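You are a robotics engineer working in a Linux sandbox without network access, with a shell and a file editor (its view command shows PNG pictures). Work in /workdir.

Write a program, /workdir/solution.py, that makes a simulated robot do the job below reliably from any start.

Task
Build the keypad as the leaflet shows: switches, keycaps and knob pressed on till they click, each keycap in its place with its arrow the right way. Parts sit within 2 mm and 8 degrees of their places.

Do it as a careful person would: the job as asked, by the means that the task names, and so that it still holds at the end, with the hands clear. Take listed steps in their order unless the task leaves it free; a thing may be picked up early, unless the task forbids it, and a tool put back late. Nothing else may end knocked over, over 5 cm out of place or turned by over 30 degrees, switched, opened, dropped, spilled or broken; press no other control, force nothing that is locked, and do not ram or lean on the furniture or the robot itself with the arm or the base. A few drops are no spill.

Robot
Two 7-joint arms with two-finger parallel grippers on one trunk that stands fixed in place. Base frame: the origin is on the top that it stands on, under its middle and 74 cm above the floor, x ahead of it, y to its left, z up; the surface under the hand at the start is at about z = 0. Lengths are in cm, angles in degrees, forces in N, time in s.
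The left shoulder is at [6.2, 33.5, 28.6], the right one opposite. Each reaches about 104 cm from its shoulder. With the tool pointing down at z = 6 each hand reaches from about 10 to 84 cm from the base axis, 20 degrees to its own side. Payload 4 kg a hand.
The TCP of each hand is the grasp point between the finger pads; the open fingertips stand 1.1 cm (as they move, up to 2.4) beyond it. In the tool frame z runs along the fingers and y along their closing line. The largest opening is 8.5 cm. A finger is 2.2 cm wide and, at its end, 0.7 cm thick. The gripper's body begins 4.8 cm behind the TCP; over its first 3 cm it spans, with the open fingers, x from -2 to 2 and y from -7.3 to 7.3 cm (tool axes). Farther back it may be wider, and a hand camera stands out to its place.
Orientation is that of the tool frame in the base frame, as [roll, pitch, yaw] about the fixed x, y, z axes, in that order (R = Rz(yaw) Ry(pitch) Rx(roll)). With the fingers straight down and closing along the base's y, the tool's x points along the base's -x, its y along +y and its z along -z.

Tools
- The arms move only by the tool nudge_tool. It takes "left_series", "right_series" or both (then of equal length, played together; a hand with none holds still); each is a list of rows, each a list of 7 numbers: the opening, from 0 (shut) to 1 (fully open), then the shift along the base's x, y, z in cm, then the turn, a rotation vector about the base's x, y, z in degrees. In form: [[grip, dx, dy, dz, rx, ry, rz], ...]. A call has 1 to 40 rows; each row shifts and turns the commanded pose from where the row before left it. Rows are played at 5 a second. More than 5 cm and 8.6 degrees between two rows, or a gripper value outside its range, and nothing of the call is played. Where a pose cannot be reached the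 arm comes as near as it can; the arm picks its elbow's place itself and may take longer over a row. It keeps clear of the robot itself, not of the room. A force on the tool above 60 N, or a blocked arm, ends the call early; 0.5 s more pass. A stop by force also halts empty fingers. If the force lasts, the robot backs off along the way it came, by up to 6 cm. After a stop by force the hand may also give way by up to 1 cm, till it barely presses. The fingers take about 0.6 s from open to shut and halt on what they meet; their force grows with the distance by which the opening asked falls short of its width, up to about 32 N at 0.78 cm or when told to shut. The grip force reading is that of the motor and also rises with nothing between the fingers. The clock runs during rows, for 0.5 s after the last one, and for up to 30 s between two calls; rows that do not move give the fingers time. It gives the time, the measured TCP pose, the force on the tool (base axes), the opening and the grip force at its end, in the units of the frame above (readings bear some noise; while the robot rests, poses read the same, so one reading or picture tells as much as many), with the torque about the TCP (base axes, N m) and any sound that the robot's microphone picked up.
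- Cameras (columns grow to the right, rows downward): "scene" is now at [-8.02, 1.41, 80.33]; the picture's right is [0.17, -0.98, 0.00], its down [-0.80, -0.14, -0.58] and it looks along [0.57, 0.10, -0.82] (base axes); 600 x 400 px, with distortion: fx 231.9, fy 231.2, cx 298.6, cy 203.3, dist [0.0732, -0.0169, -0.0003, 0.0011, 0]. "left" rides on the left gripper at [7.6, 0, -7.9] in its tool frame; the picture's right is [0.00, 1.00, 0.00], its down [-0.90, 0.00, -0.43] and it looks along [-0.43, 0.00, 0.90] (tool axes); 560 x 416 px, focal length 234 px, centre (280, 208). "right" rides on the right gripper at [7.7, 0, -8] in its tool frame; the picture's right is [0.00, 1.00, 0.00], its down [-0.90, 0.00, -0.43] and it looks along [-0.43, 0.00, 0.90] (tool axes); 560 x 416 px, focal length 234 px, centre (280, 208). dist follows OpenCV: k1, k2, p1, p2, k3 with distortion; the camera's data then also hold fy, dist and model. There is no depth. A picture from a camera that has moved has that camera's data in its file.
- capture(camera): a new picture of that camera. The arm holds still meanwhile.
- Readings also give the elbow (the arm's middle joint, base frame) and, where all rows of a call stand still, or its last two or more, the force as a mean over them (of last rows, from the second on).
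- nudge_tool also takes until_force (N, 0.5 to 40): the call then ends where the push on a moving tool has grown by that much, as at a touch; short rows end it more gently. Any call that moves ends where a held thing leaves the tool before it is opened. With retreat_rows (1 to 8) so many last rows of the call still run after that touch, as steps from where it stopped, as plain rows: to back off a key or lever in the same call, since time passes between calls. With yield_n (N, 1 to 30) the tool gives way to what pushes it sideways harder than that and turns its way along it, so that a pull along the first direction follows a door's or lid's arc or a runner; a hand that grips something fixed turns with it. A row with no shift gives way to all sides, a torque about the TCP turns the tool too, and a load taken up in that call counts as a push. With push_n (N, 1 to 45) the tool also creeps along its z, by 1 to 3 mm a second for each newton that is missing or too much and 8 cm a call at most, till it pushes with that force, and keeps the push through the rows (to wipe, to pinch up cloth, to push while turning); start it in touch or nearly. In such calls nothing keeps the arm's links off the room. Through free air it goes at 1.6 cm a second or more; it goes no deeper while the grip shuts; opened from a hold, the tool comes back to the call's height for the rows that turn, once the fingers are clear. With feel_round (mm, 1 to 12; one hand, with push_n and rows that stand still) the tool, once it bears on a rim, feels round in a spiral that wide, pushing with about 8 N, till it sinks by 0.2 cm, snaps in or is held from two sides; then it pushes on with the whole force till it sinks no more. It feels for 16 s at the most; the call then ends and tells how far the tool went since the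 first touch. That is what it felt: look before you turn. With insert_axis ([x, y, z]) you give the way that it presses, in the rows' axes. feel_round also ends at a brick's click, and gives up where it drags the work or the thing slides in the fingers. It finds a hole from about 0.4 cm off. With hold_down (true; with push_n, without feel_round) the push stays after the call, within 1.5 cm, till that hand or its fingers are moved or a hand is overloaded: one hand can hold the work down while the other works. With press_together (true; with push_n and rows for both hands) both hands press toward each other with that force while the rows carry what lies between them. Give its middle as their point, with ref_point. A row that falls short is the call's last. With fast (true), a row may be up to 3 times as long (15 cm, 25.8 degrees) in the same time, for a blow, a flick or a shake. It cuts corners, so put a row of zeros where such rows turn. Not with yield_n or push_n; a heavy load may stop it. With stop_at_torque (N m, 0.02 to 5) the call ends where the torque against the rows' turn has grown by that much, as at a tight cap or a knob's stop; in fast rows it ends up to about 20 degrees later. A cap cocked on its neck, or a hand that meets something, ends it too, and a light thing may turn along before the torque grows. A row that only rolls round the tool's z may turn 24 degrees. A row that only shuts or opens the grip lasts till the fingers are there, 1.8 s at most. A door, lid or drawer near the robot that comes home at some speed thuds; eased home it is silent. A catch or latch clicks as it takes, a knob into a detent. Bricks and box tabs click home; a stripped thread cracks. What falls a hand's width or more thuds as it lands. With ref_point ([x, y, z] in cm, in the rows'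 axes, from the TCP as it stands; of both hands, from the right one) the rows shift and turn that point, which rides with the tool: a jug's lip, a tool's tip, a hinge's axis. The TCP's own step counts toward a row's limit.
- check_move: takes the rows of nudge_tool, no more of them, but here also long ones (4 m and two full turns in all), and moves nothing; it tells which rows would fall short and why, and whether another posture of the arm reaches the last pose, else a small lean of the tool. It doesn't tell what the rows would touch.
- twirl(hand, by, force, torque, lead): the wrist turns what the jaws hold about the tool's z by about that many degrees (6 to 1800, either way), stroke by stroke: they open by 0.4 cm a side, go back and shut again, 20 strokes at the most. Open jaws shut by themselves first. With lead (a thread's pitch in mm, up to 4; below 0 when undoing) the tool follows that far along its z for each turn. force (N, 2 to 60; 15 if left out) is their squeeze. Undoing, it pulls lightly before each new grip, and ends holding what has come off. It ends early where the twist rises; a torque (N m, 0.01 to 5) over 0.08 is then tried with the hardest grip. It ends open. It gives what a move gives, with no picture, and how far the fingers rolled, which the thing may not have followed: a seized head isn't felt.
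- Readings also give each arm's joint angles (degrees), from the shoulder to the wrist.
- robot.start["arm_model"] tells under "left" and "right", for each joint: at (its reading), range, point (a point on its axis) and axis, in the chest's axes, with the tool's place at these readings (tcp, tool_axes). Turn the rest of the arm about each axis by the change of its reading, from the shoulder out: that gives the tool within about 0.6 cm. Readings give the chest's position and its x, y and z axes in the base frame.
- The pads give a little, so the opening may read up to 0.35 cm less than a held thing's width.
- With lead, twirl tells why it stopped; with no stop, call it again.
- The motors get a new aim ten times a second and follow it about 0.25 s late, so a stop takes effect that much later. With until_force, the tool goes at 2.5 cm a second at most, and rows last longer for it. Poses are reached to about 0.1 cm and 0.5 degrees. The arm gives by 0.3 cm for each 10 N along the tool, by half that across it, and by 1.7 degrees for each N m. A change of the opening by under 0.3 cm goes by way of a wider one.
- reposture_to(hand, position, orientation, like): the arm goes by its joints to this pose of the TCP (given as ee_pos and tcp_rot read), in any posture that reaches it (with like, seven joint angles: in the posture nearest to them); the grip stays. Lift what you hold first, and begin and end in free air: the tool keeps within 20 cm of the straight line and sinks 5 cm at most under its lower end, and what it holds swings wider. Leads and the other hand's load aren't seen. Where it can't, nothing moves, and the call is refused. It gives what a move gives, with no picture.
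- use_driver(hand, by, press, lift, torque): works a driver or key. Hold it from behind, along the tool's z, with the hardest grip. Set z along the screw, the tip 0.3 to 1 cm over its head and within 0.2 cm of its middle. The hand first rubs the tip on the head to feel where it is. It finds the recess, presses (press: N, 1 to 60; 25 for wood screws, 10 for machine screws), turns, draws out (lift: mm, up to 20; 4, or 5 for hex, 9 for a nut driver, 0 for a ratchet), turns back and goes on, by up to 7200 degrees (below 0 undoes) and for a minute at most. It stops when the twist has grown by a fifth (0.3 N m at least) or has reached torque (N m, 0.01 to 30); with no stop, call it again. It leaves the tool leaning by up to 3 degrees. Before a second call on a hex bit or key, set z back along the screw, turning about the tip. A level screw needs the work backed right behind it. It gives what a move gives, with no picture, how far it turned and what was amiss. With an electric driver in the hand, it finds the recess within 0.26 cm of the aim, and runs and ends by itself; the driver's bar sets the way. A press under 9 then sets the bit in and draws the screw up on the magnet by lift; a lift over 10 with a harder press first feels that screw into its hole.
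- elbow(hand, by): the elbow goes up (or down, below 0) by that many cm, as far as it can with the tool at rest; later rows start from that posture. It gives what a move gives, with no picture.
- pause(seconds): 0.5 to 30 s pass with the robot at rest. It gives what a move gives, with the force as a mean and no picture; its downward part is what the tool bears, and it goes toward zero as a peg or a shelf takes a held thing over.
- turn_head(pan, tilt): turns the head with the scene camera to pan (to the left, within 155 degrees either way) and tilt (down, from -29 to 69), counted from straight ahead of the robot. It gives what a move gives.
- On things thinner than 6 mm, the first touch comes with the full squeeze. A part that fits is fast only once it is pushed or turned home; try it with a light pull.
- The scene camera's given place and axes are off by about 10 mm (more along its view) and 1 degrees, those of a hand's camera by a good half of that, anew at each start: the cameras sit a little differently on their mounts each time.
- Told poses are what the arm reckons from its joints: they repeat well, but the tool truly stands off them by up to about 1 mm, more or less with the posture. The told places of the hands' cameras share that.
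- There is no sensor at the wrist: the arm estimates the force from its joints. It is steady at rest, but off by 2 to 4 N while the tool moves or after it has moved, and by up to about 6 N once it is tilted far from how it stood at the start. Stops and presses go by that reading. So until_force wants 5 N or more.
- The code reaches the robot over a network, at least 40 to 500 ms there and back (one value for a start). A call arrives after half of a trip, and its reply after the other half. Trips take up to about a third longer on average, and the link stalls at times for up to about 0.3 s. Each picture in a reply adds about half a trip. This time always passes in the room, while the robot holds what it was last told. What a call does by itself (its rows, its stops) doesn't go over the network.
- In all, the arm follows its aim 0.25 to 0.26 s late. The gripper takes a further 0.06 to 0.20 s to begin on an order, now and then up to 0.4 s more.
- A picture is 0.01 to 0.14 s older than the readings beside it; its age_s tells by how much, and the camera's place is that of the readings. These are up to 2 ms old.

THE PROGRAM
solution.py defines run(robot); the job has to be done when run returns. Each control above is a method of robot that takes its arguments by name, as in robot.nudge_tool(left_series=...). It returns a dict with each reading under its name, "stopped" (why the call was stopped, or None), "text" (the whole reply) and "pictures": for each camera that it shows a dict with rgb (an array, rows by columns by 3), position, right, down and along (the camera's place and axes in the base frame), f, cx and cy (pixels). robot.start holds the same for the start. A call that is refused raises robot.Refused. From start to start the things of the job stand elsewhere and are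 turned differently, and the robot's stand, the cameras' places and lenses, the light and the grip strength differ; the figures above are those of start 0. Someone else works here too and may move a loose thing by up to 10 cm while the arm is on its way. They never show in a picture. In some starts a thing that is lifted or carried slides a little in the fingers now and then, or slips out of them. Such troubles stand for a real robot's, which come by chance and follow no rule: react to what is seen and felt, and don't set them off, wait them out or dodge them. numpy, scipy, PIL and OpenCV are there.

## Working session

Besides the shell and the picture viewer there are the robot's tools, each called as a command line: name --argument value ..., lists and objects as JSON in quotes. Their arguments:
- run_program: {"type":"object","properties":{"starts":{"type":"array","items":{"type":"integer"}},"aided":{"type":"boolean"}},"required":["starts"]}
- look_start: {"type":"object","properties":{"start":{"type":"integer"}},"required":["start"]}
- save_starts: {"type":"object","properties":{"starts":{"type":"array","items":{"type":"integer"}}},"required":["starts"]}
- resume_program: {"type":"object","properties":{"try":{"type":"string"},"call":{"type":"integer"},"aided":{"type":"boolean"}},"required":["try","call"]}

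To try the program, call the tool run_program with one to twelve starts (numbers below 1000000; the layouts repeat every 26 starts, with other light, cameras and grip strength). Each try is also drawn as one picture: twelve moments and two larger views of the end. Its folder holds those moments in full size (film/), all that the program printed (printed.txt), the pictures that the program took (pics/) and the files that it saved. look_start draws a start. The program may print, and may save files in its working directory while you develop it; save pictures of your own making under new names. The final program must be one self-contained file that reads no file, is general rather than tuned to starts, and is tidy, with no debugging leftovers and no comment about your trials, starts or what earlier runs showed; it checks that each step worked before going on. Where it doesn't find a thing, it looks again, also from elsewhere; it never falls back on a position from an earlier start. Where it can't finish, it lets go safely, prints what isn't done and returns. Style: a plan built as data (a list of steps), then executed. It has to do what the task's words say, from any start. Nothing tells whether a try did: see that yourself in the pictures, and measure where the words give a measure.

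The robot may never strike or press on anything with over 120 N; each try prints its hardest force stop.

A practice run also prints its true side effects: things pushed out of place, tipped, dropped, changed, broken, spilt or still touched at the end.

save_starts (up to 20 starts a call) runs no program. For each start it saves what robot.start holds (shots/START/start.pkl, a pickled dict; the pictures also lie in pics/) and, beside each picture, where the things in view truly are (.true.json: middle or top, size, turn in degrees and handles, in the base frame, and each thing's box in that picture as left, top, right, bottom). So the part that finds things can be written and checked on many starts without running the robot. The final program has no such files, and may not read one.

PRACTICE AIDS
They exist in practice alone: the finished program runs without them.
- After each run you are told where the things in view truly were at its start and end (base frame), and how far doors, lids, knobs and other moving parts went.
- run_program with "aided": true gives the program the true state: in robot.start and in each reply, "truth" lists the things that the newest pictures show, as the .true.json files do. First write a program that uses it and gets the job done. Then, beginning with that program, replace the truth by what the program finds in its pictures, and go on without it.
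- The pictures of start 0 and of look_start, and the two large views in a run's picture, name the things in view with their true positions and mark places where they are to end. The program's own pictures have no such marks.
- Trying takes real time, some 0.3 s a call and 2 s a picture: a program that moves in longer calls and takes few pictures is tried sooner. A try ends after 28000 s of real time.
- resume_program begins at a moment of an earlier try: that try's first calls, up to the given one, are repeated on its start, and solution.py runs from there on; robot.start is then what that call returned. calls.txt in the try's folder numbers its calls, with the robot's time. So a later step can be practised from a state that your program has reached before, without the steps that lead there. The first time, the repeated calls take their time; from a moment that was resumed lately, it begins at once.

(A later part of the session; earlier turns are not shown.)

run_program --starts '[52,56,57,58,59,60,62,63,64,66,67,68]' --aided true

```text
start 52: the program ran to its end; ended at 1142 s after 569 calls; force stops 0; side effects: none; picture: runs/017_start52/film.png
truly, at the start (base frame, cm): keypad case middle [59.0, -15.3, 1.9], turned -121.0 degrees; key switch middle [73.1, -22.3, 1.0], turned -100.0 degrees; blue keycap middle [18.9, 7.5, 0.6], turned -123.0 degrees; key switch middle [68.5, -20.3, 1.0], turned 149.0 degrees; green keycap middle [46.8, 8.3, 0.6], turned -130.0 degrees; key switch middle [60.2, -25.8, 1.8], turned 135.0 degrees; orange keycap middle [12.8, 20.0, 0.6], turned 40.0 degrees; key switch middle [65.1, -45.7, 1.0], turned -104.0 degrees; purple keycap middle [27.0, 21.9, 0.6], turned 15.0 degrees; key switch middle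 [60.2, -31.8, 1.8], turned 135.0 degrees; teal keycap middle [33.9, 19.0, 0.6], turned -72.0 degrees; key switch middle [57.2, -28.8, 1.8], turned 135.0 degrees; red keycap middle [21.0, -3.2, 0.6], turned -23.0 degrees; copper knob middle [36.3, -3.0, 0.9], turned -74.0 degrees; leaflet middle [33.7, -29.9, 13.3], turned 142.0 degrees
truly, at the end (base frame, cm): keypad case middle [59.0, -15.3, 1.9], turned -121.0 degrees; blue keycap middle [63.4, -7.8, 3.2], turned -121.0 degrees; key switch middle [58.3, -16.4, 2.4], turned -31.0 degrees; green keycap middle [62.1, -10.0, 3.2], turned -120.0 degrees; key switch middle [60.9, -12.1, 2.4], turned -30.0 degrees; orange keycap middle [60.9, -12.1, 3.2], turned -121.0 degrees; purple keycap middle [59.6, -14.3, 3.2], turned -121.0 degrees; key switch middle [63.4, -7.8, 2.4], turned -31.0 degrees; teal keycap middle [58.3, -16.4, 3.2], turned -121.0 degrees; key switch middle [62.1, -10.0, 2.4], turned -31.0 degrees; red keycap middle [57.1, -18.6, 3.2], turned -121.0 degrees; copper knob middle [55.0, -22.1, 3.4], turned 13.0 degrees
The keypad is built.
t 1142 real 1874 pics 95

start 56: the program ran to its end; ended at 1445 s after 829 calls; force stops 4, the hardest at 78 N; side effects: desk lamp tipped; water bottle tipped; mug was pushed out of place; scale was pushed out of place; water bottle was pushed out of place; desk lamp was pushed out of place; picture: runs/017_start56/film.png
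truly, at the start (base frame, cm): keypad case middle [40.6, 13.6, 1.9], turned 30.0 degrees; key switch middle [66.4, -10.7, 1.0], turned 100.0 degrees; blue keycap middle [15.5, 23.7, 0.6], turned -87.0 degrees; key switch middle [56.1, -14.6, 1.8], turned 135.0 degrees; green keycap middle [20.4, 19.2, 0.6], turned -4.0 degrees; key switch middle [55.5, -1.3, 1.0], turned -11.0 degrees; orange keycap middle [10.0, 20.5, 0.6], turned -108.0 degrees; key switch middle [56.1, -20.6, 1.8], turned 135.0 degrees; purple keycap middle [27.5, 35.7, 0.6], turned -69.0 degrees; key switch middle [53.1, -17.6, 1.8], turned 135.0 degrees; teal keycap middle [31.8, 26.0, 0.6], turned 95.0 degrees; key switch middle [45.7, -18.1, 1.0], turned -61.0 degrees; red keycap middle [11.5, 3.6, 0.6], turned 115.0 degrees; copper knob middle [25.9, 13.5, 0.9], turned 0.0 degrees; leaflet middle [26.9, -19.8, 13.3], turned 137.0 degrees
truly, at the end (base frame, cm): keypad case middle [39.8, 13.9, 1.9], turned 34.0 degrees; key switch middle [52.0, 9.0, 1.0], turned -177.0 degrees; blue keycap middle [15.5, 23.7, 0.6], turned -87.0 degrees; key switch middle [36.7, 11.8, 2.4], turned -146.0 degrees; green keycap middle [20.4, 19.2, 0.6], turned -4.0 degrees; key switch middle [38.8, 13.2, 2.4], turned 124.0 degrees; orange keycap middle [10.0, 20.5, 0.6], turned -108.0 degrees; key switch middle [34.7, 10.4, 2.4], turned -146.0 degrees; purple keycap middle [27.5, 35.7, 0.6], turned -69.0 degrees; key switch middle [32.6, 9.0, 2.4], turned 34.0 degrees; teal keycap middle [31.8, 26.0, 0.6], turned 95.0 degrees; red keycap middle [6.4, 9.4, 0.6], turned 67.0 degrees; copper knob middle [25.9, 13.5, 0.9], turned 0.0 degrees
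truly, parts that move: desk lamp switch slides from 0 (shut) to 2 (open) mm: -0 at the start, -0 to -0 on the way, -0 at the end; kitchen scale tare button slides from 0 (shut) to 2 (open) mm: -0 at the start, -0 to -0 on the way, -0 at the end
switch into hole 1: the switch has slid in the fingers
switch into hole 5: the fingers did not close on the switch
switch into hole 5: stopped in row 3 (right hand): the force on the tool changed by as much as was asked; the commanded pose now lies on the row's line, as far along as the tool got
switch into hole 5: the switch does not go on
switch into hole 5: the switch does not go on
switch into hole 5: the switch does not go on
switch into hole 5: the switch does not go on
switch into hole 5: the switch does not go on
switch into hole 5: the switch does not go on
Not done: switch into hole 5; switch into hole 6; blue keycap onto switch 1; green keycap onto switch 2; orange keycap onto switch 3; purple keycap onto switch 4; teal keycap onto switch 5; red keycap onto switch 6; knob onto the shaft; check the keypad; clear the hands
t 1445 real 2443 pics 154

start 57: the program ran to its end; ended at 1541 s after 819 calls; force stops 0; side effects: none; picture: runs/017_start57/film.png
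truly, at the start (base frame, cm): keypad case middle [54.6, -5.0, 1.9], turned -31.0 degrees; key switch middle [44.3, -39.2, 1.8], turned 90.0 degrees; blue keycap middle [38.1, 26.1, 0.6], turned -28.0 degrees; key switch middle [44.0, -25.2, 0.8], turned -64.0 degrees; green keycap middle [53.1, 22.8, 0.6], turned 132.0 degrees; key switch middle [47.8, -17.4, 1.0], turned -111.0 degrees; orange keycap middle [32.1, 24.2, 0.6], turned -106.0 degrees; key switch middle [29.4, -28.3, 1.0], turned -118.0 degrees; purple keycap middle [41.7, 37.1, 0.6], turned 138.0 degrees; key switch middle [36.3, -33.5, 0.8], turned 165.0 degrees; teal keycap middle [43.3, 14.5, 0.6], turned -102.0 degrees; key switch middle [38.5, -25.6, 1.0], turned -65.0 degrees; red keycap middle [36.9, 10.2, 0.6], turned 39.0 degrees; copper knob middle [49.3, 6.7, 0.9], turned -25.0 degrees; leaflet middle [18.4, -1.7, 13.3], turned 95.0 degrees
truly, at the end (base frame, cm): keypad case middle [54.6, -5.0, 1.9], turned -31.0 degrees; blue keycap middle [47.1, -0.6, 3.2], turned -30.0 degrees; green keycap middle [49.2, -1.9, 3.2], turned -30.0 degrees; orange keycap middle [51.4, -3.1, 3.2], turned -30.0 degrees; purple keycap middle [53.5, -4.4, 3.2], turned -31.0 degrees; teal keycap middle [55.7, -5.7, 3.2], turned -31.0 degrees; red keycap middle [57.8, -7.0, 3.2], turned -29.0 degrees; copper knob middle [61.4, -9.1, 3.4], turned 157.0 degrees
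switch into hole 2: the switch will not stand
The keypad is built.
t 1540 real 2243 pics 129

start 58: the program ran to its end; ended at 1180 s after 742 calls; force stops 0; side effects: none; picture: runs/017_start58/film.png
truly, at the start (base frame, cm): keypad case middle [31.6, -5.9, 1.9], turned 1.0 degrees; key switch middle [36.6, -25.2, 1.0], turned -105.0 degrees; blue keycap middle [67.1, 23.3, 0.6], turned 136.0 degrees; key switch middle [38.2, -28.7, 1.0], turned 52.0 degrees; green keycap middle [47.8, 12.5, 0.6], turned 2.0 degrees; key switch middle [39.2, -18.1, 1.0], turned 0.0 degrees; orange keycap middle [65.8, 34.9, 0.6], turned 3.0 degrees; key switch middle [8.1, -21.9, 1.0], turned -19.0 degrees; purple keycap middle [73.0, 13.0, 0.6], turned -123.0 degrees; key switch middle [17.8, -17.7, 1.8], turned 45.0 degrees; teal keycap middle [68.5, 5.7, 0.6], turned 82.0 degrees; key switch middle [20.7, -14.8, 1.8], turned 45.0 degrees; red keycap middle [55.4, 11.5, 0.6], turned -75.0 degrees; copper knob middle [49.2, 6.7, 0.9], turned -24.0 degrees; leaflet middle [32.5, 27.0, 13.3], turned 48.0 degrees
truly, at the end (base frame, cm): keypad case middle [31.6, -5.8, 1.9], turned 1.0 degrees; blue keycap middle [22.9, -6.0, 3.2], turned 2.0 degrees; green keycap middle [25.4, -5.9, 3.2], turned 2.0 degrees; orange keycap middle [27.9, -5.9, 3.2], turned 3.0 degrees; purple keycap middle [30.4, -5.8, 3.2], turned 2.0 degrees; teal keycap middle [32.9, -5.7, 3.2], turned 2.0 degrees; red keycap middle [35.4, -5.7, 3.2], turned 2.0 degrees; copper knob middle [39.5, -5.6, 3.4], turned -174.0 degrees
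The keypad is built.
t 1180 real 1970 pics 121

start 59: the program ran to its end; ended at 1021 s after 572 calls; force stops 0; side effects: none; picture: runs/017_start59/film.png
truly, at the start (base frame, cm): keypad case middle [43.4, -13.9, 1.9], turned 102.0 degrees; key switch middle [44.5, -47.0, 1.0], turned 10.0 degrees; blue keycap middle [31.6, 23.6, 0.6], turned -60.0 degrees; key switch middle [44.3, -35.0, 1.8], turned 90.0 degrees; green keycap middle [31.0, 3.3, 0.6], turned 8.0 degrees; key switch middle [44.3, -30.8, 1.8], turned 90.0 degrees; key switch middle [29.4, -44.3, 1.0], turned -139.0 degrees; purple keycap middle [29.2, 28.0, 0.6], turned -51.0 degrees; key switch middle [24.4, -29.3, 1.0], turned 101.0 degrees; teal keycap middle [36.0, 26.8, 0.6], turned 21.0 degrees; key switch middle [34.1, -28.8, 1.0], turned -101.0 degrees; red keycap middle [48.4, 23.7, 0.6], turned 71.0 degrees; copper knob middle [49.1, 4.7, 0.9], turned 79.0 degrees; leaflet middle [17.7, 1.3, 13.3], turned 89.0 degrees
truly, at the end (base frame, cm): keypad case middle [43.4, -13.9, 1.9], turned 102.0 degrees; blue keycap middle [45.2, -22.4, 3.2], turned 101.0 degrees; green keycap middle [44.7, -20.0, 3.2], turned 100.0 degrees; orange keycap middle [44.2, -17.6, 3.2], turned 102.0 degrees; purple keycap middle [43.7, -15.1, 3.2], turned 100.0 degrees; teal keycap middle [43.2, -12.7, 3.2], turned 101.0 degrees; red keycap middle [42.7, -10.2, 3.2], turned 101.0 degrees; copper knob middle [41.9, -6.2, 3.4], turned -120.0 degrees
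The keypad is built.
t 1021 real 1742 pics 95

start 60: the program ran to its end; ended at 1210 s after 617 calls; force stops 0; side effects: none; picture: runs/017_start60/film.png
truly, at the start (base frame, cm): keypad case middle [50.9, 3.8, 1.9], turned -75.0 degrees; key switch middle [56.7, -20.7, 1.0], turned -25.0 degrees; blue keycap middle [37.5, 23.7, 0.6], turned 93.0 degrees; key switch middle [58.1, -15.0, 1.0], turned -84.0 degrees; green keycap middle [41.9, 17.9, 0.6], turned 171.0 degrees; key switch middle [52.3, -16.5, 1.0], turned -69.0 degrees; orange keycap middle [31.5, 27.9, 0.6], turned -170.0 degrees; key switch middle [40.1, -29.2, 1.8], turned 90.0 degrees; purple keycap middle [51.6, 50.1, 0.6], turned -19.0 degrees; key switch middle [40.1, -25.0, 1.8], turned 90.0 degrees; teal keycap middle [51.9, 36.3, 0.6], turned 75.0 degrees; key switch middle [39.8, -3.8, 1.0], turned 178.0 degrees; red keycap middle [32.2, 20.1, 0.6], turned 85.0 degrees; copper knob middle [47.8, 22.3, 0.9], turned -151.0 degrees; leaflet middle [16.5, 3.5, 13.3], turned 92.0 degrees
truly, at the end (base frame, cm): keypad case middle [50.9, 3.8, 1.9], turned -75.0 degrees; blue keycap middle [48.7, 12.2, 3.2], turned -76.0 degrees; green keycap middle [49.4, 9.8, 3.2], turned -76.0 degrees; orange keycap middle [50.0, 7.4, 3.2], turned -77.0 degrees; purple keycap middle [50.6, 4.9, 3.2], turned -76.0 degrees; teal keycap middle [51.3, 2.5, 3.2], turned -78.0 degrees; red keycap middle [51.9, 0.1, 3.2], turned -75.0 degrees; copper knob middle [52.9, -3.9, 3.4], turned 42.0 degrees
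switch into hole 1: stopped (right hand): the held thing left the tool; the commanded pose is now the measured one
The keypad is built.
t 1210 real 1877 pics 101

start 62: the program ran to its end; ended at 1669 s after 831 calls; force stops 0; side effects: none; picture: runs/017_start62/film.png
truly, at the start (base frame, cm): keypad case middle [39.8, 1.7, 1.9], turned 146.0 degrees; key switch middle [71.2, -15.4, 1.0], turned -45.0 degrees; blue keycap middle [9.3, 10.9, 0.6], turned 34.0 degrees; key switch middle [58.3, -8.0, 1.0], turned 26.0 degrees; green keycap middle [38.6, 16.8, 0.6], turned -38.0 degrees; key switch middle [50.1, -17.7, 1.0], turned 115.0 degrees; orange keycap middle [12.5, 13.6, 0.6], turned -104.0 degrees; key switch middle [60.0, -34.3, 1.0], turned 162.0 degrees; purple keycap middle [26.0, 16.3, 0.6], turned -81.0 degrees; key switch middle [52.0, -34.5, 1.0], turned 40.0 degrees; teal keycap middle [22.7, 19.8, 0.6], turned -61.0 degrees; key switch middle [54.7, -23.3, 1.0], turned 18.0 degrees; red keycap middle [20.3, 8.9, 0.6], turned 19.0 degrees; copper knob middle [29.9, -0.6, 0.9], turned -27.0 degrees; leaflet middle [26.5, -22.8, 13.3], turned 148.0 degrees
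truly, at the end (base frame, cm): keypad case middle [39.8, 1.7, 1.9], turned 146.0 degrees; key switch middle [42.9, -0.4, 2.4], turned -33.0 degrees; blue keycap middle [6.5, 3.6, 0.6], turned 70.0 degrees; key switch middle [40.8, 1.0, 2.4], turned 147.0 degrees; green keycap middle [38.6, 16.8, 0.6], turned -38.0 degrees; key switch middle [45.0, -1.7, 2.4], turned 147.0 degrees; orange keycap middle [12.5, 13.6, 0.6], turned -104.0 degrees; key switch middle [36.6, 3.8, 2.4], turned 56.0 degrees; purple keycap middle [26.0, 16.3, 0.6], turned -81.0 degrees; key switch middle [38.7, 2.4, 2.4], turned 57.0 degrees; teal keycap middle [22.7, 19.8, 0.6], turned -61.0 degrees; key switch middle [47.0, -3.1, 2.4], turned 147.0 degrees; red keycap middle [20.3, 8.9, 0.6], turned 19.0 degrees; copper knob middle [29.9, -0.6, 0.9], turned -27.0 degrees
blue keycap onto switch 1: the fingers did not close on the blue keycap
blue keycap onto switch 1: no blue keycap was found
blue keycap onto switch 1: no blue keycap was found
blue keycap onto switch 1: no blue keycap was found
blue keycap onto switch 1: no blue keycap was found
blue keycap onto switch 1: no blue keycap was found
blue keycap onto switch 1: no blue keycap was found
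blue keycap onto switch 1: no blue keycap was found
Not done: blue keycap onto switch 1; green keycap onto switch 2; orange keycap onto switch 3; purple keycap onto switch 4; teal keycap onto switch 5; red keycap onto switch 6; knob onto the shaft; check the keypad; clear the hands
t 1669 real 2298 pics 174

start 63: the program ran to its end; ended at 1172 s after 601 calls; force stops 0; side effects: none; picture: runs/017_start63/film.png
truly, at the start (base frame, cm): keypad case middle [44.8, -1.6, 1.9], turned 114.0 degrees; key switch middle [75.5, -11.9, 1.0], turned 116.0 degrees; blue keycap middle [23.2, 21.2, 0.6], turned 4.0 degrees; key switch middle [63.1, -21.7, 1.8], turned 135.0 degrees; green keycap middle [24.8, 5.2, 0.6], turned -101.0 degrees; key switch middle [59.3, -12.6, 1.0], turned -122.0 degrees; orange keycap middle [17.3, 14.1, 0.6], turned 22.0 degrees; key switch middle [69.0, -29.5, 1.0], turned 71.0 degrees; purple keycap middle [28.0, 36.3, 0.6], turned 137.0 degrees; key switch middle [51.3, -27.9, 1.0], turned 113.0 degrees; teal keycap middle [17.0, 21.7, 0.6], turned 139.0 degrees; key switch middle [50.0, -23.1, 1.0], turned 34.0 degrees; red keycap middle [20.8, 10.1, 0.6], turned -17.0 degrees; copper knob middle [50.1, 12.6, 0.9], turned -66.0 degrees; leaflet middle [29.0, -27.2, 13.3], turned 140.0 degrees
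truly, at the end (base frame, cm): keypad case middle [44.9, -1.5, 1.9], turned 114.0 degrees; blue keycap middle [48.5, -9.5, 3.2], turned 115.0 degrees; green keycap middle [47.4, -7.2, 3.2], turned 115.0 degrees; orange keycap middle [46.4, -4.9, 3.2], turned 115.0 degrees; purple keycap middle [45.4, -2.6, 3.2], turned 114.0 degrees; teal keycap middle [44.3, -0.4, 3.2], turned 114.0 degrees; red keycap middle [43.3, 1.9, 3.2], turned 115.0 degrees; copper knob middle [41.6, 5.6, 3.4], turned -35.0 degrees
orange keycap onto switch 3: the orange keycap has slid in the fingers
knob onto the shaft: the knob has slid in the fingers
The keypad is built.
t 1172 real 1962 pics 101

start 64: the program ran to its end; ended at 1244 s after 699 calls; force stops 0; side effects: none; picture: runs/017_start64/film.png
truly, at the start (base frame, cm): keypad case middle [52.8, -3.4, 1.9], turned 166.0 degrees; key switch middle [76.3, -15.6, 1.0], turned -93.0 degrees; blue keycap middle [9.5, 8.5, 0.6], turned -5.0 degrees; key switch middle [63.1, -21.7, 1.8], turned 135.0 degrees; green keycap middle [17.2, 12.3, 0.6], turned 155.0 degrees; key switch middle [66.3, -10.1, 1.0], turned 31.0 degrees; orange keycap middle [4.3, 18.1, 0.6], turned 101.0 degrees; key switch middle [61.7, -38.8, 1.0], turned -154.0 degrees; purple keycap middle [24.3, 28.0, 0.6], turned 20.0 degrees; key switch middle [58.3, -27.1, 1.0], turned 76.0 degrees; teal keycap middle [32.1, 21.5, 0.6], turned 95.0 degrees; key switch middle [57.2, -21.7, 1.8], turned 135.0 degrees; red keycap middle [28.1, 5.8, 0.6], turned -55.0 degrees; copper knob middle [31.3, 9.2, 0.9], turned 25.0 degrees; leaflet middle [29.7, -25.7, 13.3], turned 119.0 degrees
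truly, at the end (base frame, cm): keypad case middle [52.8, -3.4, 1.9], turned 166.0 degrees; blue keycap middle [61.2, -5.5, 3.2], turned 166.0 degrees; green keycap middle [58.8, -4.9, 3.2], turned 165.0 degrees; orange keycap middle [56.4, -4.3, 3.2], turned 166.0 degrees; purple keycap middle [54.0, -3.7, 3.2], turned 165.0 degrees; teal keycap middle [51.5, -3.0, 3.2], turned 165.0 degrees; red keycap middle [49.1, -2.4, 3.2], turned 165.0 degrees; copper knob middle [45.2, -1.4, 3.4], turned -110.0 degrees
switch into hole 5: the fingers did not close on the switch
green keycap onto switch 2: the green keycap has slid in the fingers
The keypad is built.
t 1244 real 1917 pics 115

start 66: the program ran to its end; ended at 1172 s after 619 calls; force stops 0; side effects: none; picture: runs/017_start66/film.png
truly, at the start (base frame, cm): keypad case middle [55.1, -15.0, 1.9], turned 101.0 degrees; key switch middle [24.4, -24.1, 1.0], turned 129.0 degrees; blue keycap middle [72.8, -11.6, 0.6], turned 26.0 degrees; key switch middle [25.0, -14.3, 1.8], turned 0.0 degrees; green keycap middle [75.7, -30.0, 0.6], turned -24.0 degrees; key switch middle [41.8, -18.9, 1.0], turned 62.0 degrees; orange keycap middle [86.1, -2.7, 0.6], turned 89.0 degrees; key switch middle [20.8, -10.1, 1.8], turned 0.0 degrees; purple keycap middle [91.1, -18.4, 0.6], turned 36.0 degrees; key switch middle [25.0, -10.1, 1.8], turned 0.0 degrees; teal keycap middle [82.5, -24.1, 0.6], turned 20.0 degrees; key switch middle [47.3, -5.4, 1.0], turned -67.0 degrees; red keycap middle [77.6, -25.1, 0.6], turned -154.0 degrees; copper knob middle [68.7, -23.8, 0.9], turned -64.0 degrees; leaflet middle [55.0, 15.7, 13.3], turned 15.0 degrees
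truly, at the end (base frame, cm): keypad case middle [55.1, -15.0, 1.9], turned 101.0 degrees; blue keycap middle [56.7, -23.5, 3.2], turned 101.0 degrees; green keycap middle [56.3, -21.1, 3.2], turned 101.0 degrees; orange keycap middle [55.8, -18.6, 3.2], turned 101.0 degrees; purple keycap middle [55.3, -16.2, 3.2], turned 101.0 degrees; teal keycap middle [54.8, -13.7, 3.2], turned 101.0 degrees; red keycap middle [54.3, -11.3, 3.2], turned 101.0 degrees; copper knob middle [53.6, -7.2, 3.4], turned 156.0 degrees
The keypad is built.
t 1172 real 1838 pics 100

start 67: the program ran to its end; ended at 1107 s after 630 calls; force stops 0; side effects: none; picture: runs/017_start67/film.png
truly, at the start (base frame, cm): keypad case middle [20.0, 12.7, 1.9], turned -165.0 degrees; key switch middle [35.0, 45.8, 1.0], turned 119.0 degrees; blue keycap middle [25.0, -31.8, 0.6], turned 27.0 degrees; key switch middle [20.7, 30.0, 1.8], turned -90.0 degrees; green keycap middle [17.8, -11.2, 0.6], turned -107.0 degrees; key switch middle [20.7, 25.8, 1.8], turned -90.0 degrees; orange keycap middle [19.0, -23.7, 0.6], turned -58.0 degrees; key switch middle [31.4, 34.8, 1.0], turned 99.0 degrees; purple keycap middle [27.4, -27.1, 0.6], turned -2.0 degrees; key switch middle [24.9, 30.0, 1.8], turned -90.0 degrees; teal keycap middle [25.6, -18.9, 0.6], turned 6.0 degrees; key switch middle [30.5, 22.2, 1.0], turned 46.0 degrees; red keycap middle [32.9, -10.6, 0.6], turned 70.0 degrees; copper knob middle [23.9, -11.1, 0.9], turned -122.0 degrees; leaflet middle [51.8, -0.8, 13.3], turned -105.0 degrees; water bottle middle [25.5, 71.0, 11.7], turned 180.0 degrees
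truly, at the end (base frame, cm): keypad case middle [20.0, 12.7, 1.9], turned -165.0 degrees; blue keycap middle [28.4, 14.9, 3.2], turned -165.0 degrees; key switch middle [26.0, 14.3, 2.4], turned 105.0 degrees; green keycap middle [26.0, 14.3, 3.2], turned -166.0 degrees; key switch middle [23.6, 13.6, 2.4], turned 105.0 degrees; orange keycap middle [23.6, 13.6, 3.2], turned -166.0 degrees; key switch middle [18.7, 12.3, 2.4], turned -75.0 degrees; purple keycap middle [21.2, 13.0, 3.2], turned -166.0 degrees; teal keycap middle [18.7, 12.3, 3.2], turned -166.0 degrees; key switch middle [21.2, 13.0, 2.4], turned -165.0 degrees; red keycap middle [16.3, 11.7, 3.2], turned -165.0 degrees; copper knob middle [12.4, 10.6, 3.4], turned 163.0 degrees
purple keycap onto switch 4: the purple keycap is no longer as it was
The keypad is built.
t 1107 real 1739 pics 101

start 68: the program ran to its end; ended at 1645 s after 964 calls; force stops 0; side effects: none; picture: runs/017_start68/film.png
truly, at the start (base frame, cm): keypad case middle [50.1, 3.2, 1.9], turned -46.0 degrees; key switch middle [69.0, -19.3, 1.0], turned 46.0 degrees; blue keycap middle [14.8, 17.4, 0.6], turned 27.0 degrees; key switch middle [59.2, -11.4, 1.0], turned -163.0 degrees; green keycap middle [32.9, 5.5, 0.6], turned -37.0 degrees; key switch middle [65.0, -8.8, 1.0], turned 110.0 degrees; orange keycap middle [17.5, 33.0, 0.6], turned -158.0 degrees; key switch middle [48.5, -33.5, 1.0], turned 63.0 degrees; purple keycap middle [21.5, 26.5, 0.6], turned -40.0 degrees; key switch middle [54.3, -32.5, 1.0], turned 21.0 degrees; teal keycap middle [27.5, 16.9, 0.6], turned 45.0 degrees; key switch middle [55.5, -23.8, 0.8], turned 96.0 degrees; red keycap middle [36.9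, 13.3, 0.6], turned 151.0 degrees; copper knob middle [24.4, 8.6, 0.9], turned 55.0 degrees; leaflet middle [25.4, -15.4, 13.3], turned 143.0 degrees
truly, at the end (base frame, cm): keypad case middle [50.1, 3.2, 1.9], turned -46.0 degrees; key switch middle [47.6, 5.9, 2.4], turned -136.0 degrees; blue keycap middle [44.1, 9.5, 3.2], turned -46.0 degrees; green keycap middle [45.8, 7.7, 3.2], turned -46.0 degrees; orange keycap middle [47.6, 5.9, 3.2], turned -46.0 degrees; purple keycap middle [49.3, 4.1, 3.2], turned -44.0 degrees; teal keycap middle [51.0, 2.3, 3.2], turned -45.0 degrees; red keycap middle [52.7, 0.5, 3.2], turned -46.0 degrees; copper knob middle [55.6, -2.5, 3.4], turned 99.0 degrees
switch into hole 3: the fingers did not close on the switch
switch into hole 6: the switch will not stand
The keypad is built.
t 1645 real 2313 pics 156
```

```bash
cd /workdir && cp -r src dev/src_v2; cut -c1-230 runs/017_start56/log.txt | sed -n 1,105p
```

```text
[25 c14] survey v4 [39.  13.2] 0 cpu 9
[77 c31] calibrate v9 [40.56 13.44] 0 cpu 12
[125 c53] calibrate v14 [40.51 13.58] 0 cpu 16
[148 c65] overlook v17 [40.51 13.58] 102 cpu 17
[156 c70] measure v18 [40.51 13.58] 102 cpu 18
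[156 c70] MOUNT switch -8.65 cpu 18
[167 c76]  inspect v20 [ 54.6  -16.08   1.  ] ['switch [ 56.1  -14.61   1.8 ] y45 t0 s0.91 true-est [-0.    0.01 -0.  ] yaw 135.0 tilt 0', 'switch [ 53.11 -17.57   1.8 ] y45 t0 s0.98 true-est [-0.01 -0.03 -0.  ] yaw 135.0 tilt 0']
[182 c81]   pinpoint v21 pick [-0.05  0.05  0.03] switch [ 53.18 -17.56   1.8 ] y45 t0 s0.95 true-est [-0.08 -0.04 -0.  ] yaw 135.0 tilt 0
[191 c88]   picked right work 0 tilt 0 0 op 1.52 [ 0.01 -0.    2.38]
[200 c92]   hold v22 v23 slid 0.16 true [0.07 0.02 0.04] tilt 0
[200 c92]   ! mount the switch has slid in the fingers
[200 c92] RECOVER True
[207 c97]   feel [ -0.42 -11.9    0.33] y179.9 t0.2 F[-0.4, 0.8, 1.7]
[211 c101]   felt None [ -0.44 -11.9    0.03] y179.9 t0.3 F[-0.8, 0.6, 3.1] []
[211 c101]   let go [ -0.44 -11.9    0.03] y179.9 t0.3 F[-0.8, 0.6, 3.1]
[216 c105] MOUNT switch -8.65 cpu 28
[225 c111]  inspect v25 [46.    3.01  1.03] ['switch [46.04  3.05  1.  ] y30 t0 s0.95 true-est [-0.04 -0.05  0.  ] yaw -60.0 tilt 0']
[235 c116]   pinpoint v26 pick [-0.01  0.02  0.01] switch [46.04  3.07  1.  ] y30 t0 s0.91 true-est [-0.04 -0.07  0.  ] yaw -60.0 tilt 0
[244 c123]   picked right work 0 tilt 0 0 op 1.52 [0.02 0.   2.42]
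[250 c126]   hold v27 v28 slid 0.04 true [ 0.03  0.02 -0.02] tilt 0
[250 c126]   case True [40.55 13.56  0.  ] 29.45 [([40.6, 13.6, 1.9], 30.0)]
[254 c129]   feel [-8.65  0.08  2.15] y90.1 t0.6 F[2.4, -0.2, 0.6]
[258 c132]     nudge_tool stopped None heard snap
[258 c132]   felt None [-8.66 -0.01  1.33] y90.1 t0.4 F[-0.6, -0.3, 5.7] ['snap']
[258 c132]   let go [-8.66 -0.01  1.33] y90.1 t0.4 F[-0.6, -0.3, 5.7]
[263 c135] MOUNT switch -6.15 cpu 34
[275 c142]  inspect v30 [ 56.05 -20.56   1.8 ] ['switch [ 56.1  -20.56   1.8 ] y45 t0 s0.98 true-est [ 0.   -0.04 -0.  ] yaw 135.0 tilt 0']
[289 c147]   pinpoint v31 pick [-0.01  0.03  0.02] switch [ 56.08 -20.53   1.8 ] y44 t0 s0.95 true-est [ 0.02 -0.07 -0.  ] yaw 135.0 tilt 0
[298 c154]   picked right work 0 tilt 0 0 op 1.55 [-0.03 -0.    2.38]
[303 c158]   hold v32 v33 slid 0.00 true [-0.    0.01 -0.01] tilt 1
[303 c158]   case True [40.52 13.58  0.  ] 29.57 [([40.6, 13.6, 1.9], 30.0)]
[308 c161]   feel [-6.15  0.01  2.1 ] y89.9 t0.3 F[0.0, 1.0, 0.7]
[312 c164]     nudge_tool stopped None heard snap
[312 c164]   felt None [-6.13 -0.01  1.39] y89.9 t0.3 F[0.1, -1.6, 9.1] ['snap']
[312 c164]   let go [-6.13 -0.01  1.39] y89.9 t0.3 F[0.1, -1.6, 9.1]
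[316 c167] MOUNT switch -3.6500000000000004 cpu 44
[330 c174]  inspect v35 [ 56.14 -14.59   1.8 ] ['switch [ 56.11 -14.61   1.8 ] y45 t0 s0.98 true-est [-0.01  0.01 -0.  ] yaw 135.0 tilt 0']
[351 c179]   pinpoint v36 pick [-0.02  0.04  0.02] switch [ 56.08 -14.56   1.8 ] y46 t0 s0.94 true-est [ 0.02 -0.04 -0.  ] yaw 135.0 tilt 0
[360 c186]   picked right work 0 tilt 0 0 op 1.52 [-0.06  0.    2.5 ]
[365 c190]   hold v37 v38 slid 0.04 true [-0.    0.06  0.  ] tilt 2
[365 c190]   case True [40.5 13.6  0. ] 29.57 [([40.6, 13.6, 1.9], 30.0)]
[370 c193]   feel [-3.68 -0.08  2.16] y90.0 t0.2 F[-0.5, -1.8, 0.7]
[373 c196]     nudge_tool stopped None heard snap
[373 c196]   felt None [-3.65  0.01  1.4 ] y90.0 t0.1 F[-0.5, -2.1, 5.8] ['snap']
[373 c196]   let go [-3.65  0.01  1.4 ] y90.0 t0.1 F[-0.5, -2.1, 5.8]
[378 c199] MOUNT switch -1.1500000000000004 cpu 60
[388 c205]  inspect v40 [55.64 -0.59  1.  ] ['switch [55.54 -1.21  1.  ] y78 t0 s0.96 true-est [-0.04 -0.09  0.  ] yaw -11.0 tilt 0']
[396 c210]   pinpoint v41 pick [-0.03  0.01  0.  ] switch [55.56 -1.21  1.  ] y78 t0 s0.92 true-est [-0.06 -0.09  0.  ] yaw -11.0 tilt 0
[405 c217]   picked right work 0 tilt 0 0 op 1.52 [-0.01  0.    2.44]
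[412 c220]   hold v42 v43 slid 0.00 true [-0.03  0.03 -0.01] tilt 2
[412 c220]   case True [40.51 13.61  0.  ] 29.53 [([40.6, 13.6, 1.9], 30.0)]
[416 c223]   feel [-1.16 -0.03  2.12] y179.9 t0.3 F[1.2, 0.3, 1.8]
[420 c226]     nudge_tool stopped None heard snap
[420 c226]   felt None [-1.17 -0.03  1.37] y179.9 t0.3 F[0.2, -1.7, 5.7] ['snap']
[420 c226]   let go [-1.17 -0.03  1.37] y179.9 t0.3 F[0.2, -1.7, 5.7]
[425 c229] MOUNT switch 1.3499999999999996 cpu 64
[440 c238]  inspect v45 [ 96.5 -37.    1. ] []
[449 c241] look_round v46 [40.51 13.61] 113 cpu 67
[452 c242]     reposture_to stopped stopped (right hand): the force on the tool passed its limit at 78 N (the readings are from after the stop); the commanded pose is now the m heard None
[461 c248]  inspect v48 [104.25 -46.     1.  ] []
[479 c256]  inspect v50 [ 94.75 -45.     1.  ] []
[491 c264]  inspect v52 [ 87.75 -65.     1.  ] []
[508 c272]  inspect v54 [ 96.5  -48.25   1.  ] []
[533 c281]  inspect v56 [ 86.75 -63.25   1.  ] []
[540 c282]   ! call reposture_to was refused: it found no way there; nothing moved
[561 c293]  inspect v58 [ 89.25 -44.25   1.  ] []
[580 c300]  inspect v60 [ 73.75 -54.5    1.  ] []
[593 c304]     reposture_to stopped stopped (right hand): the held thing left the tool; the commanded pose is now the measured one heard None
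[599 c307]  inspect v62 [ 84.25 -62.25   1.  ] []
[614 c313] overlook v63 [40.51 13.61] 87 cpu 85
[630 c322]  inspect v65 [110.25 -63.     1.  ] []
[651 c330]  inspect v67 [ 45.75 -17.5    1.  ] []
[677 c336]  inspect v69 [ 66.   -10.25   1.  ] ['switch [ 66.42 -10.62   1.  ] y10 t0 s0.96 true-est [-0.02 -0.08 -0.  ] yaw 100.0 tilt 0']
[684 c341]   pinpoint v70 pick [-0.02  0.05  0.03] switch [ 66.42 -10.56   1.  ] y10 t0 s0.92 true-est [-0.02 -0.14 -0.  ] yaw 100.0 tilt 0
[692 c346]   ! pick the fingers did not close on the switch
[692 c346]   ! mount the fingers did not close on the switch
[692 c346] RECOVER False
[695 c348] MOUNT switch 1.3499999999999996 cpu 104
[708 c354]  inspect v72 [ 66.42 -10.62   1.  ] []
[728 c360]  inspect v74 [ 66.96 -16.17   0.77] ['switch [ 66.99 -16.16   0.77] y-94 t93 s0.92 true-est [ 0.01 -0.04  0.03] yaw -93.0 tilt 92']
[753 c370]     reposture_to stopped stopped (left hand): the force on the tool passed its limit at 68 N (the readings are from after the stop); the commanded pose is now the me heard None
[774 c380]     reposture_to stopped stopped (right hand): the force on the tool passed its limit at 60 N (the readings are from after the stop); the commanded pose is now the m heard None
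[778 c382]     reposture_to stopped stopped (right hand): the force on the tool passed its limit at 60 N (the readings are from after the stop); the commanded pose is now the m heard None
[786 c387]   pinpoint v75 pick [-0.01  0.    0.  ] switch [ 66.99 -16.15   0.77] y-94 t93 s0.91 true-est [ 0.01 -0.05  0.03] yaw -93.0 tilt 92
[795 c394]   picked right work 21 tilt 0 93 op 2.0 [0.   0.   1.85]
[802 c398]     nudge_tool stopped stopped in row 3 (right hand): the force on the tool changed by as much as was asked; the commanded pose now lies on the row's line, as far  heard None
[802 c398]   ! mount stopped in row 3 (right hand): the force on the tool changed by as much as was asked; the commanded pose now lies on the row's line, as far along as t
[802 c398] RECOVER True
[810 c403]   feel [ 8.75 -9.73  1.17] y4.9 t93.2 F[1.5, -0.2, 1.3]
[813 c406]   felt None [ 8.83 -9.68  0.81] y4.2 t93.3 F[0.0, -0.8, 5.3] []
[813 c406]   let go [ 8.83 -9.68  0.81] y4.2 t93.3 F[0.0, -0.8, 5.3]
[818 c410] MOUNT switch 1.3499999999999996 cpu 116
[833 c419] find_case v79 [39.77 13.86] 99 cpu 120
[833 c419]  inspect v79 [52.07  9.09  0.75] ['switch [52.05  9.08  0.77] y28 t93 s0.94 true-est [ 0.05 -0.08  0.03] yaw 27.0 tilt 92']
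[860 c431]   pinpoint v80 pick [-0.17 -0.   -0.  ] switch [52.13  8.93  0.77] y28 t93 s0.90 true-est [-0.03  0.07  0.03] yaw 27.0 tilt 92
[870 c438]   picked left work 7 tilt 33 60 op 1.55 [-0.17 -0.    2.43]
[870 c438]   ! call reposture_to was refused: it found no way there; nothing moved
[886 c443]   feel [ 13.12 -18.39   0.24] y-3.7 t0.2 F[0.1, -1.0, 0.4]
[889 c446]   felt None [ 13.21 -18.37   0.05] y-3.8 t0.1 F[-0.5, -1.7, 2.0] []
[889 c446]   let go [ 13.21 -18.37   0.05] y-3.8 t0.1 F[-0.5, -1.7, 2.0]
[908 c455]  inspect v83 [60.97  5.97  1.05] ['switch [61.    5.89  1.  ] y31 t0 s0.76 true-est [-0.    0.11  0.  ] yaw 31.0 tilt 0']
[920 c460]   pinpoint v84 pick [0.   0.01 0.  ] switch [61.01  5.9   1.  ] y30 t0 s0.89 true-est [-0.01  0.1   0.  ] yaw 31.0 tilt 0
[929 c467]   picked left work 0 tilt 0 0 op 1.55 [-0.01  0.    2.42]
[934 c471]   hold v85 v86 slid 0.00 true [ 0.02  0.02 -0.02] tilt 2
[934 c471]   case True [39.8  13.73  0.  ] 34.19 [([39.8, 13.9, 1.9], 34.0)]
```

View /workdir/runs/017_start56/film.png

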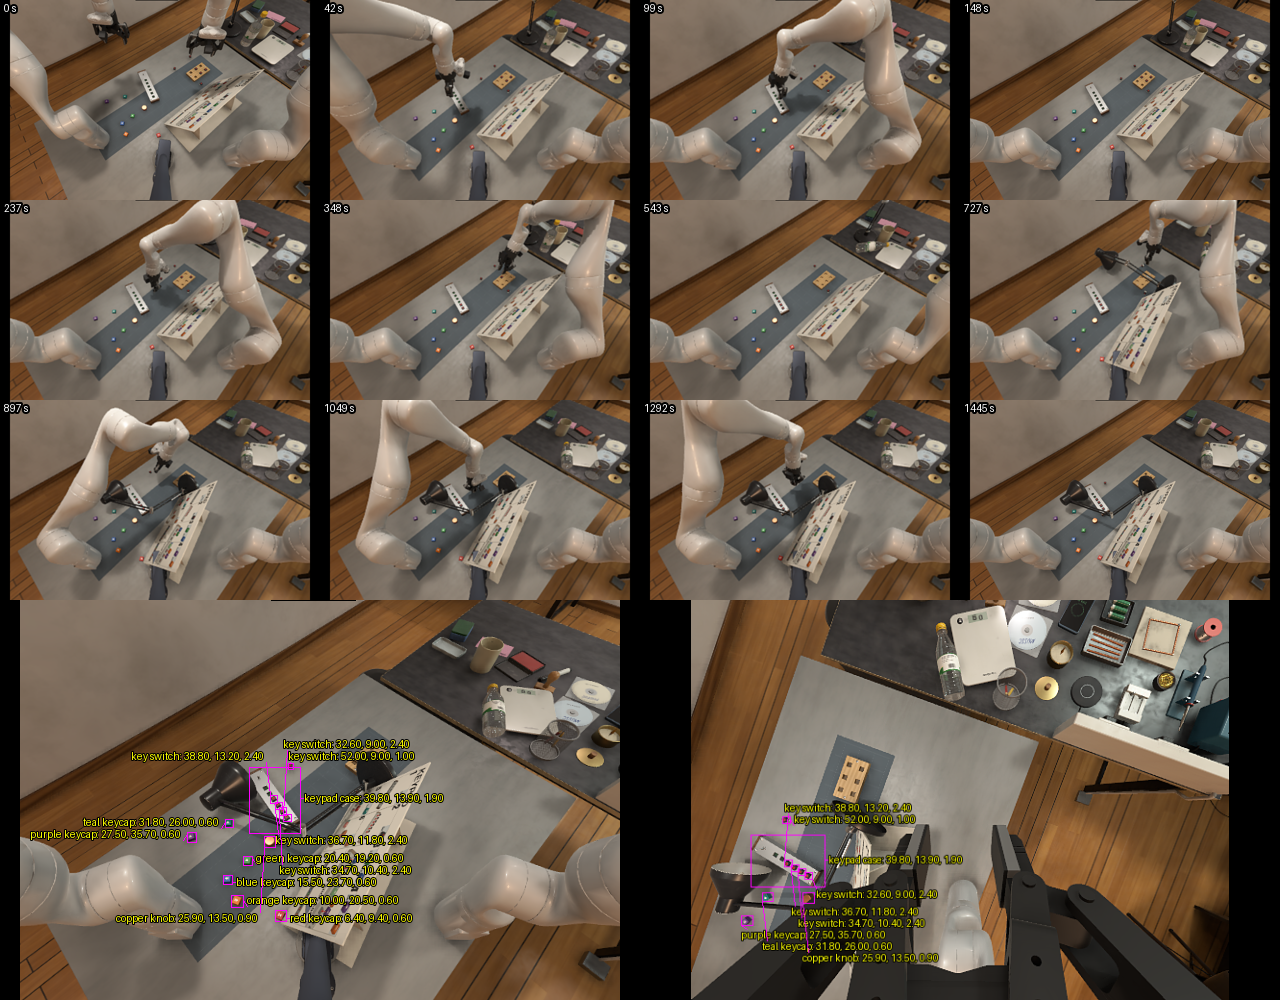

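save_starts --starts '[52,53,54,55,56,57,58,59,60,61,62,63,64,65,66,67,68,69,70,71]'

```text
shots/52: start.pkl, pics/000_scene.true.json, pics/000_right.true.json, pics/000_left.true.json
shots/53: start.pkl, pics/000_scene.true.json, pics/000_right.true.json, pics/000_left.true.json
shots/54: start.pkl, pics/000_scene.true.json, pics/000_right.true.json, pics/000_left.true.json
shots/55: start.pkl, pics/000_scene.true.json, pics/000_right.true.json, pics/000_left.true.json
shots/56: start.pkl, pics/000_scene.true.json, pics/000_right.true.json, pics/000_left.true.json
shots/57: start.pkl, pics/000_scene.true.json, pics/000_right.true.json, pics/000_left.true.json
shots/58: start.pkl, pics/000_scene.true.json, pics/000_right.true.json, pics/000_left.true.json
shots/59: start.pkl, pics/000_scene.true.json, pics/000_right.true.json, pics/000_left.true.json
shots/60: start.pkl, pics/000_scene.true.json, pics/000_right.true.json, pics/000_left.true.json
shots/61: start.pkl, pics/000_scene.true.json, pics/000_right.true.json, pics/000_left.true.json
shots/62: start.pkl, pics/000_scene.true.json, pics/000_right.true.json, pics/000_left.true.json
shots/63: start.pkl, pics/000_scene.true.json, pics/000_right.true.json, pics/000_left.true.json
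shots/64: start.pkl, pics/000_scene.true.json, pics/000_right.true.json, pics/000_left.true.json
shots/65: start.pkl, pics/000_scene.true.json, pics/000_right.true.json, pics/000_left.true.json
shots/66: start.pkl, pics/000_scene.true.json, pics/000_right.true.json, pics/000_left.true.json
shots/67: start.pkl, pics/000_scene.true.json, pics/000_right.true.json, pics/000_left.true.json
shots/68: start.pkl, pics/000_scene.true.json, pics/000_right.true.json, pics/000_left.true.json
shots/69: start.pkl, pics/000_scene.true.json, pics/000_right.true.json, pics/000_left.true.json
shots/70: start.pkl, pics/000_scene.true.json, pics/000_right.true.json, pics/000_left.true.json
shots/71: start.pkl, pics/000_scene.true.json, pics/000_right.true.json, pics/000_left.true.json
```

```bash
cd /workdir && ls shots | sort -n | tr '\n' ' '; grep -n -A45 "MOUNT blue" runs/017_start62/log.txt | cut -c1-220 | head -42
```

```text
0 1 2 3 4 5 6 7 8 9 10 11 12 13 14 15 16 17 18 19 20 21 22 23 24 25 52 53 54 55 56 57 58 59 60 61 62 63 64 65 66 67 68 69 70 71 # NOTES (dev only)
67:[481 c267] MOUNT blue keycap -8.65 cpu 64
68-[492 c276]  inspect v52 [ 9.75 11.    1.  ] ['blue k [ 9.25 10.98  0.6 ] y34 t0 s0.97 true-est [ 0.05 -0.08  0.  ] yaw 34.0 tilt 0', 'orange [12.46 13.62  0.6 ] y-104 t0 s0.99 true-est [ 0.04 -0.02  0.  ] yaw -104.0 t
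69-[501 c281]   pinpoint v53 pick [0.03 0.   0.  ] blue k [ 9.26 10.96  0.6 ] y34 t0 s0.94 true-est [ 0.04 -0.06  0.  ] yaw 34.0 tilt 0
70-[508 c286]   ! pick the fingers did not close on the blue keycap
71-[508 c286]   ! mount the fingers did not close on the blue keycap
72-[508 c286] RECOVER False
73:[510 c287] MOUNT blue keycap -8.65 cpu 67
74-[517 c293]  inspect v55 [ 9.25 10.98  0.6 ] []
75-[525 c296] look_round v56 [39.85  1.71] 70 cpu 72
76-[550 c302]  inspect v58 [7.5  3.73 1.  ] []
77-[560 c308] overlook v59 [39.85  1.71] 42 cpu 74
78-[584 c317]  inspect v61 [7. 4. 1.] []
79-[600 c323] look_round v62 [39.85  1.71] 63 cpu 76
80-[606 c327] look_round v63 [39.85  1.71] 56 cpu 76
81-[613 c331] look_round v64 [39.85  1.71] 55 cpu 76
82-[621 c336] look_round v65 [39.85  1.71] 55 cpu 76
83-[626 c339] look_round v66 [39.85  1.71] 56 cpu 77
84-[632 c343] look_round v67 [39.85  1.71] 61 cpu 77
85-[640 c348] look_round v68 [39.85  1.71] 53 cpu 77
86-[645 c352] look_round v69 [39.85  1.71] 63 cpu 77
87-[645 c352] sweep v69 [39.85  1.71] 63 cpu 77
88-[664 c360]  inspect v71 [7.5  3.75 1.  ] []
89-[664 c360]   ! mount no blue keycap was found
90-[664 c360] RECOVER False
91:[666 c361] MOUNT blue keycap -8.65 cpu 79
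92-[669 c364] look_round v72 [39.85  1.71] 72 cpu 79
93-[688 c370]  inspect v74 [7.25 3.75 1.  ] []
94-[699 c376] overlook v75 [39.85  1.71] 43 cpu 81
95-[723 c385]  inspect v77 [7. 4. 1.] []
96-[744 c395] look_round v78 [39.85  1.71] 63 cpu 83
97-[749 c399] look_round v79 [39.85  1.71] 58 cpu 84
98-[757 c405] look_round v80 [39.85  1.71] 58 cpu 84
99-[765 c410] look_round v81 [39.85  1.71] 58 cpu 84
100-[769 c413] look_round v82 [39.85  1.71] 62 cpu 84
101-[775 c417] look_round v83 [39.85  1.71] 63 cpu 85
102-[782 c422] look_round v84 [39.85  1.71] 56 cpu 85
103-[789 c426] look_round v85 [39.85  1.71] 55 cpu 85
104-[789 c426] sweep v85 [39.85  1.71] 55 cpu 85
105-[811 c434]  inspect v87 [7.5 4.  1. ] []
106-[821 c440]  inspect v89 [27.   -1.25  1.  ] ['knob [29.94 -0.55  0.9 ] y0 t0 s0.92 true-est [-0.04 -0.05  0.  ] yaw -27.0 tilt 0']
107-[821 c440]   ! mount no blue keycap was found
108-[821 c440] RECOVER False
```

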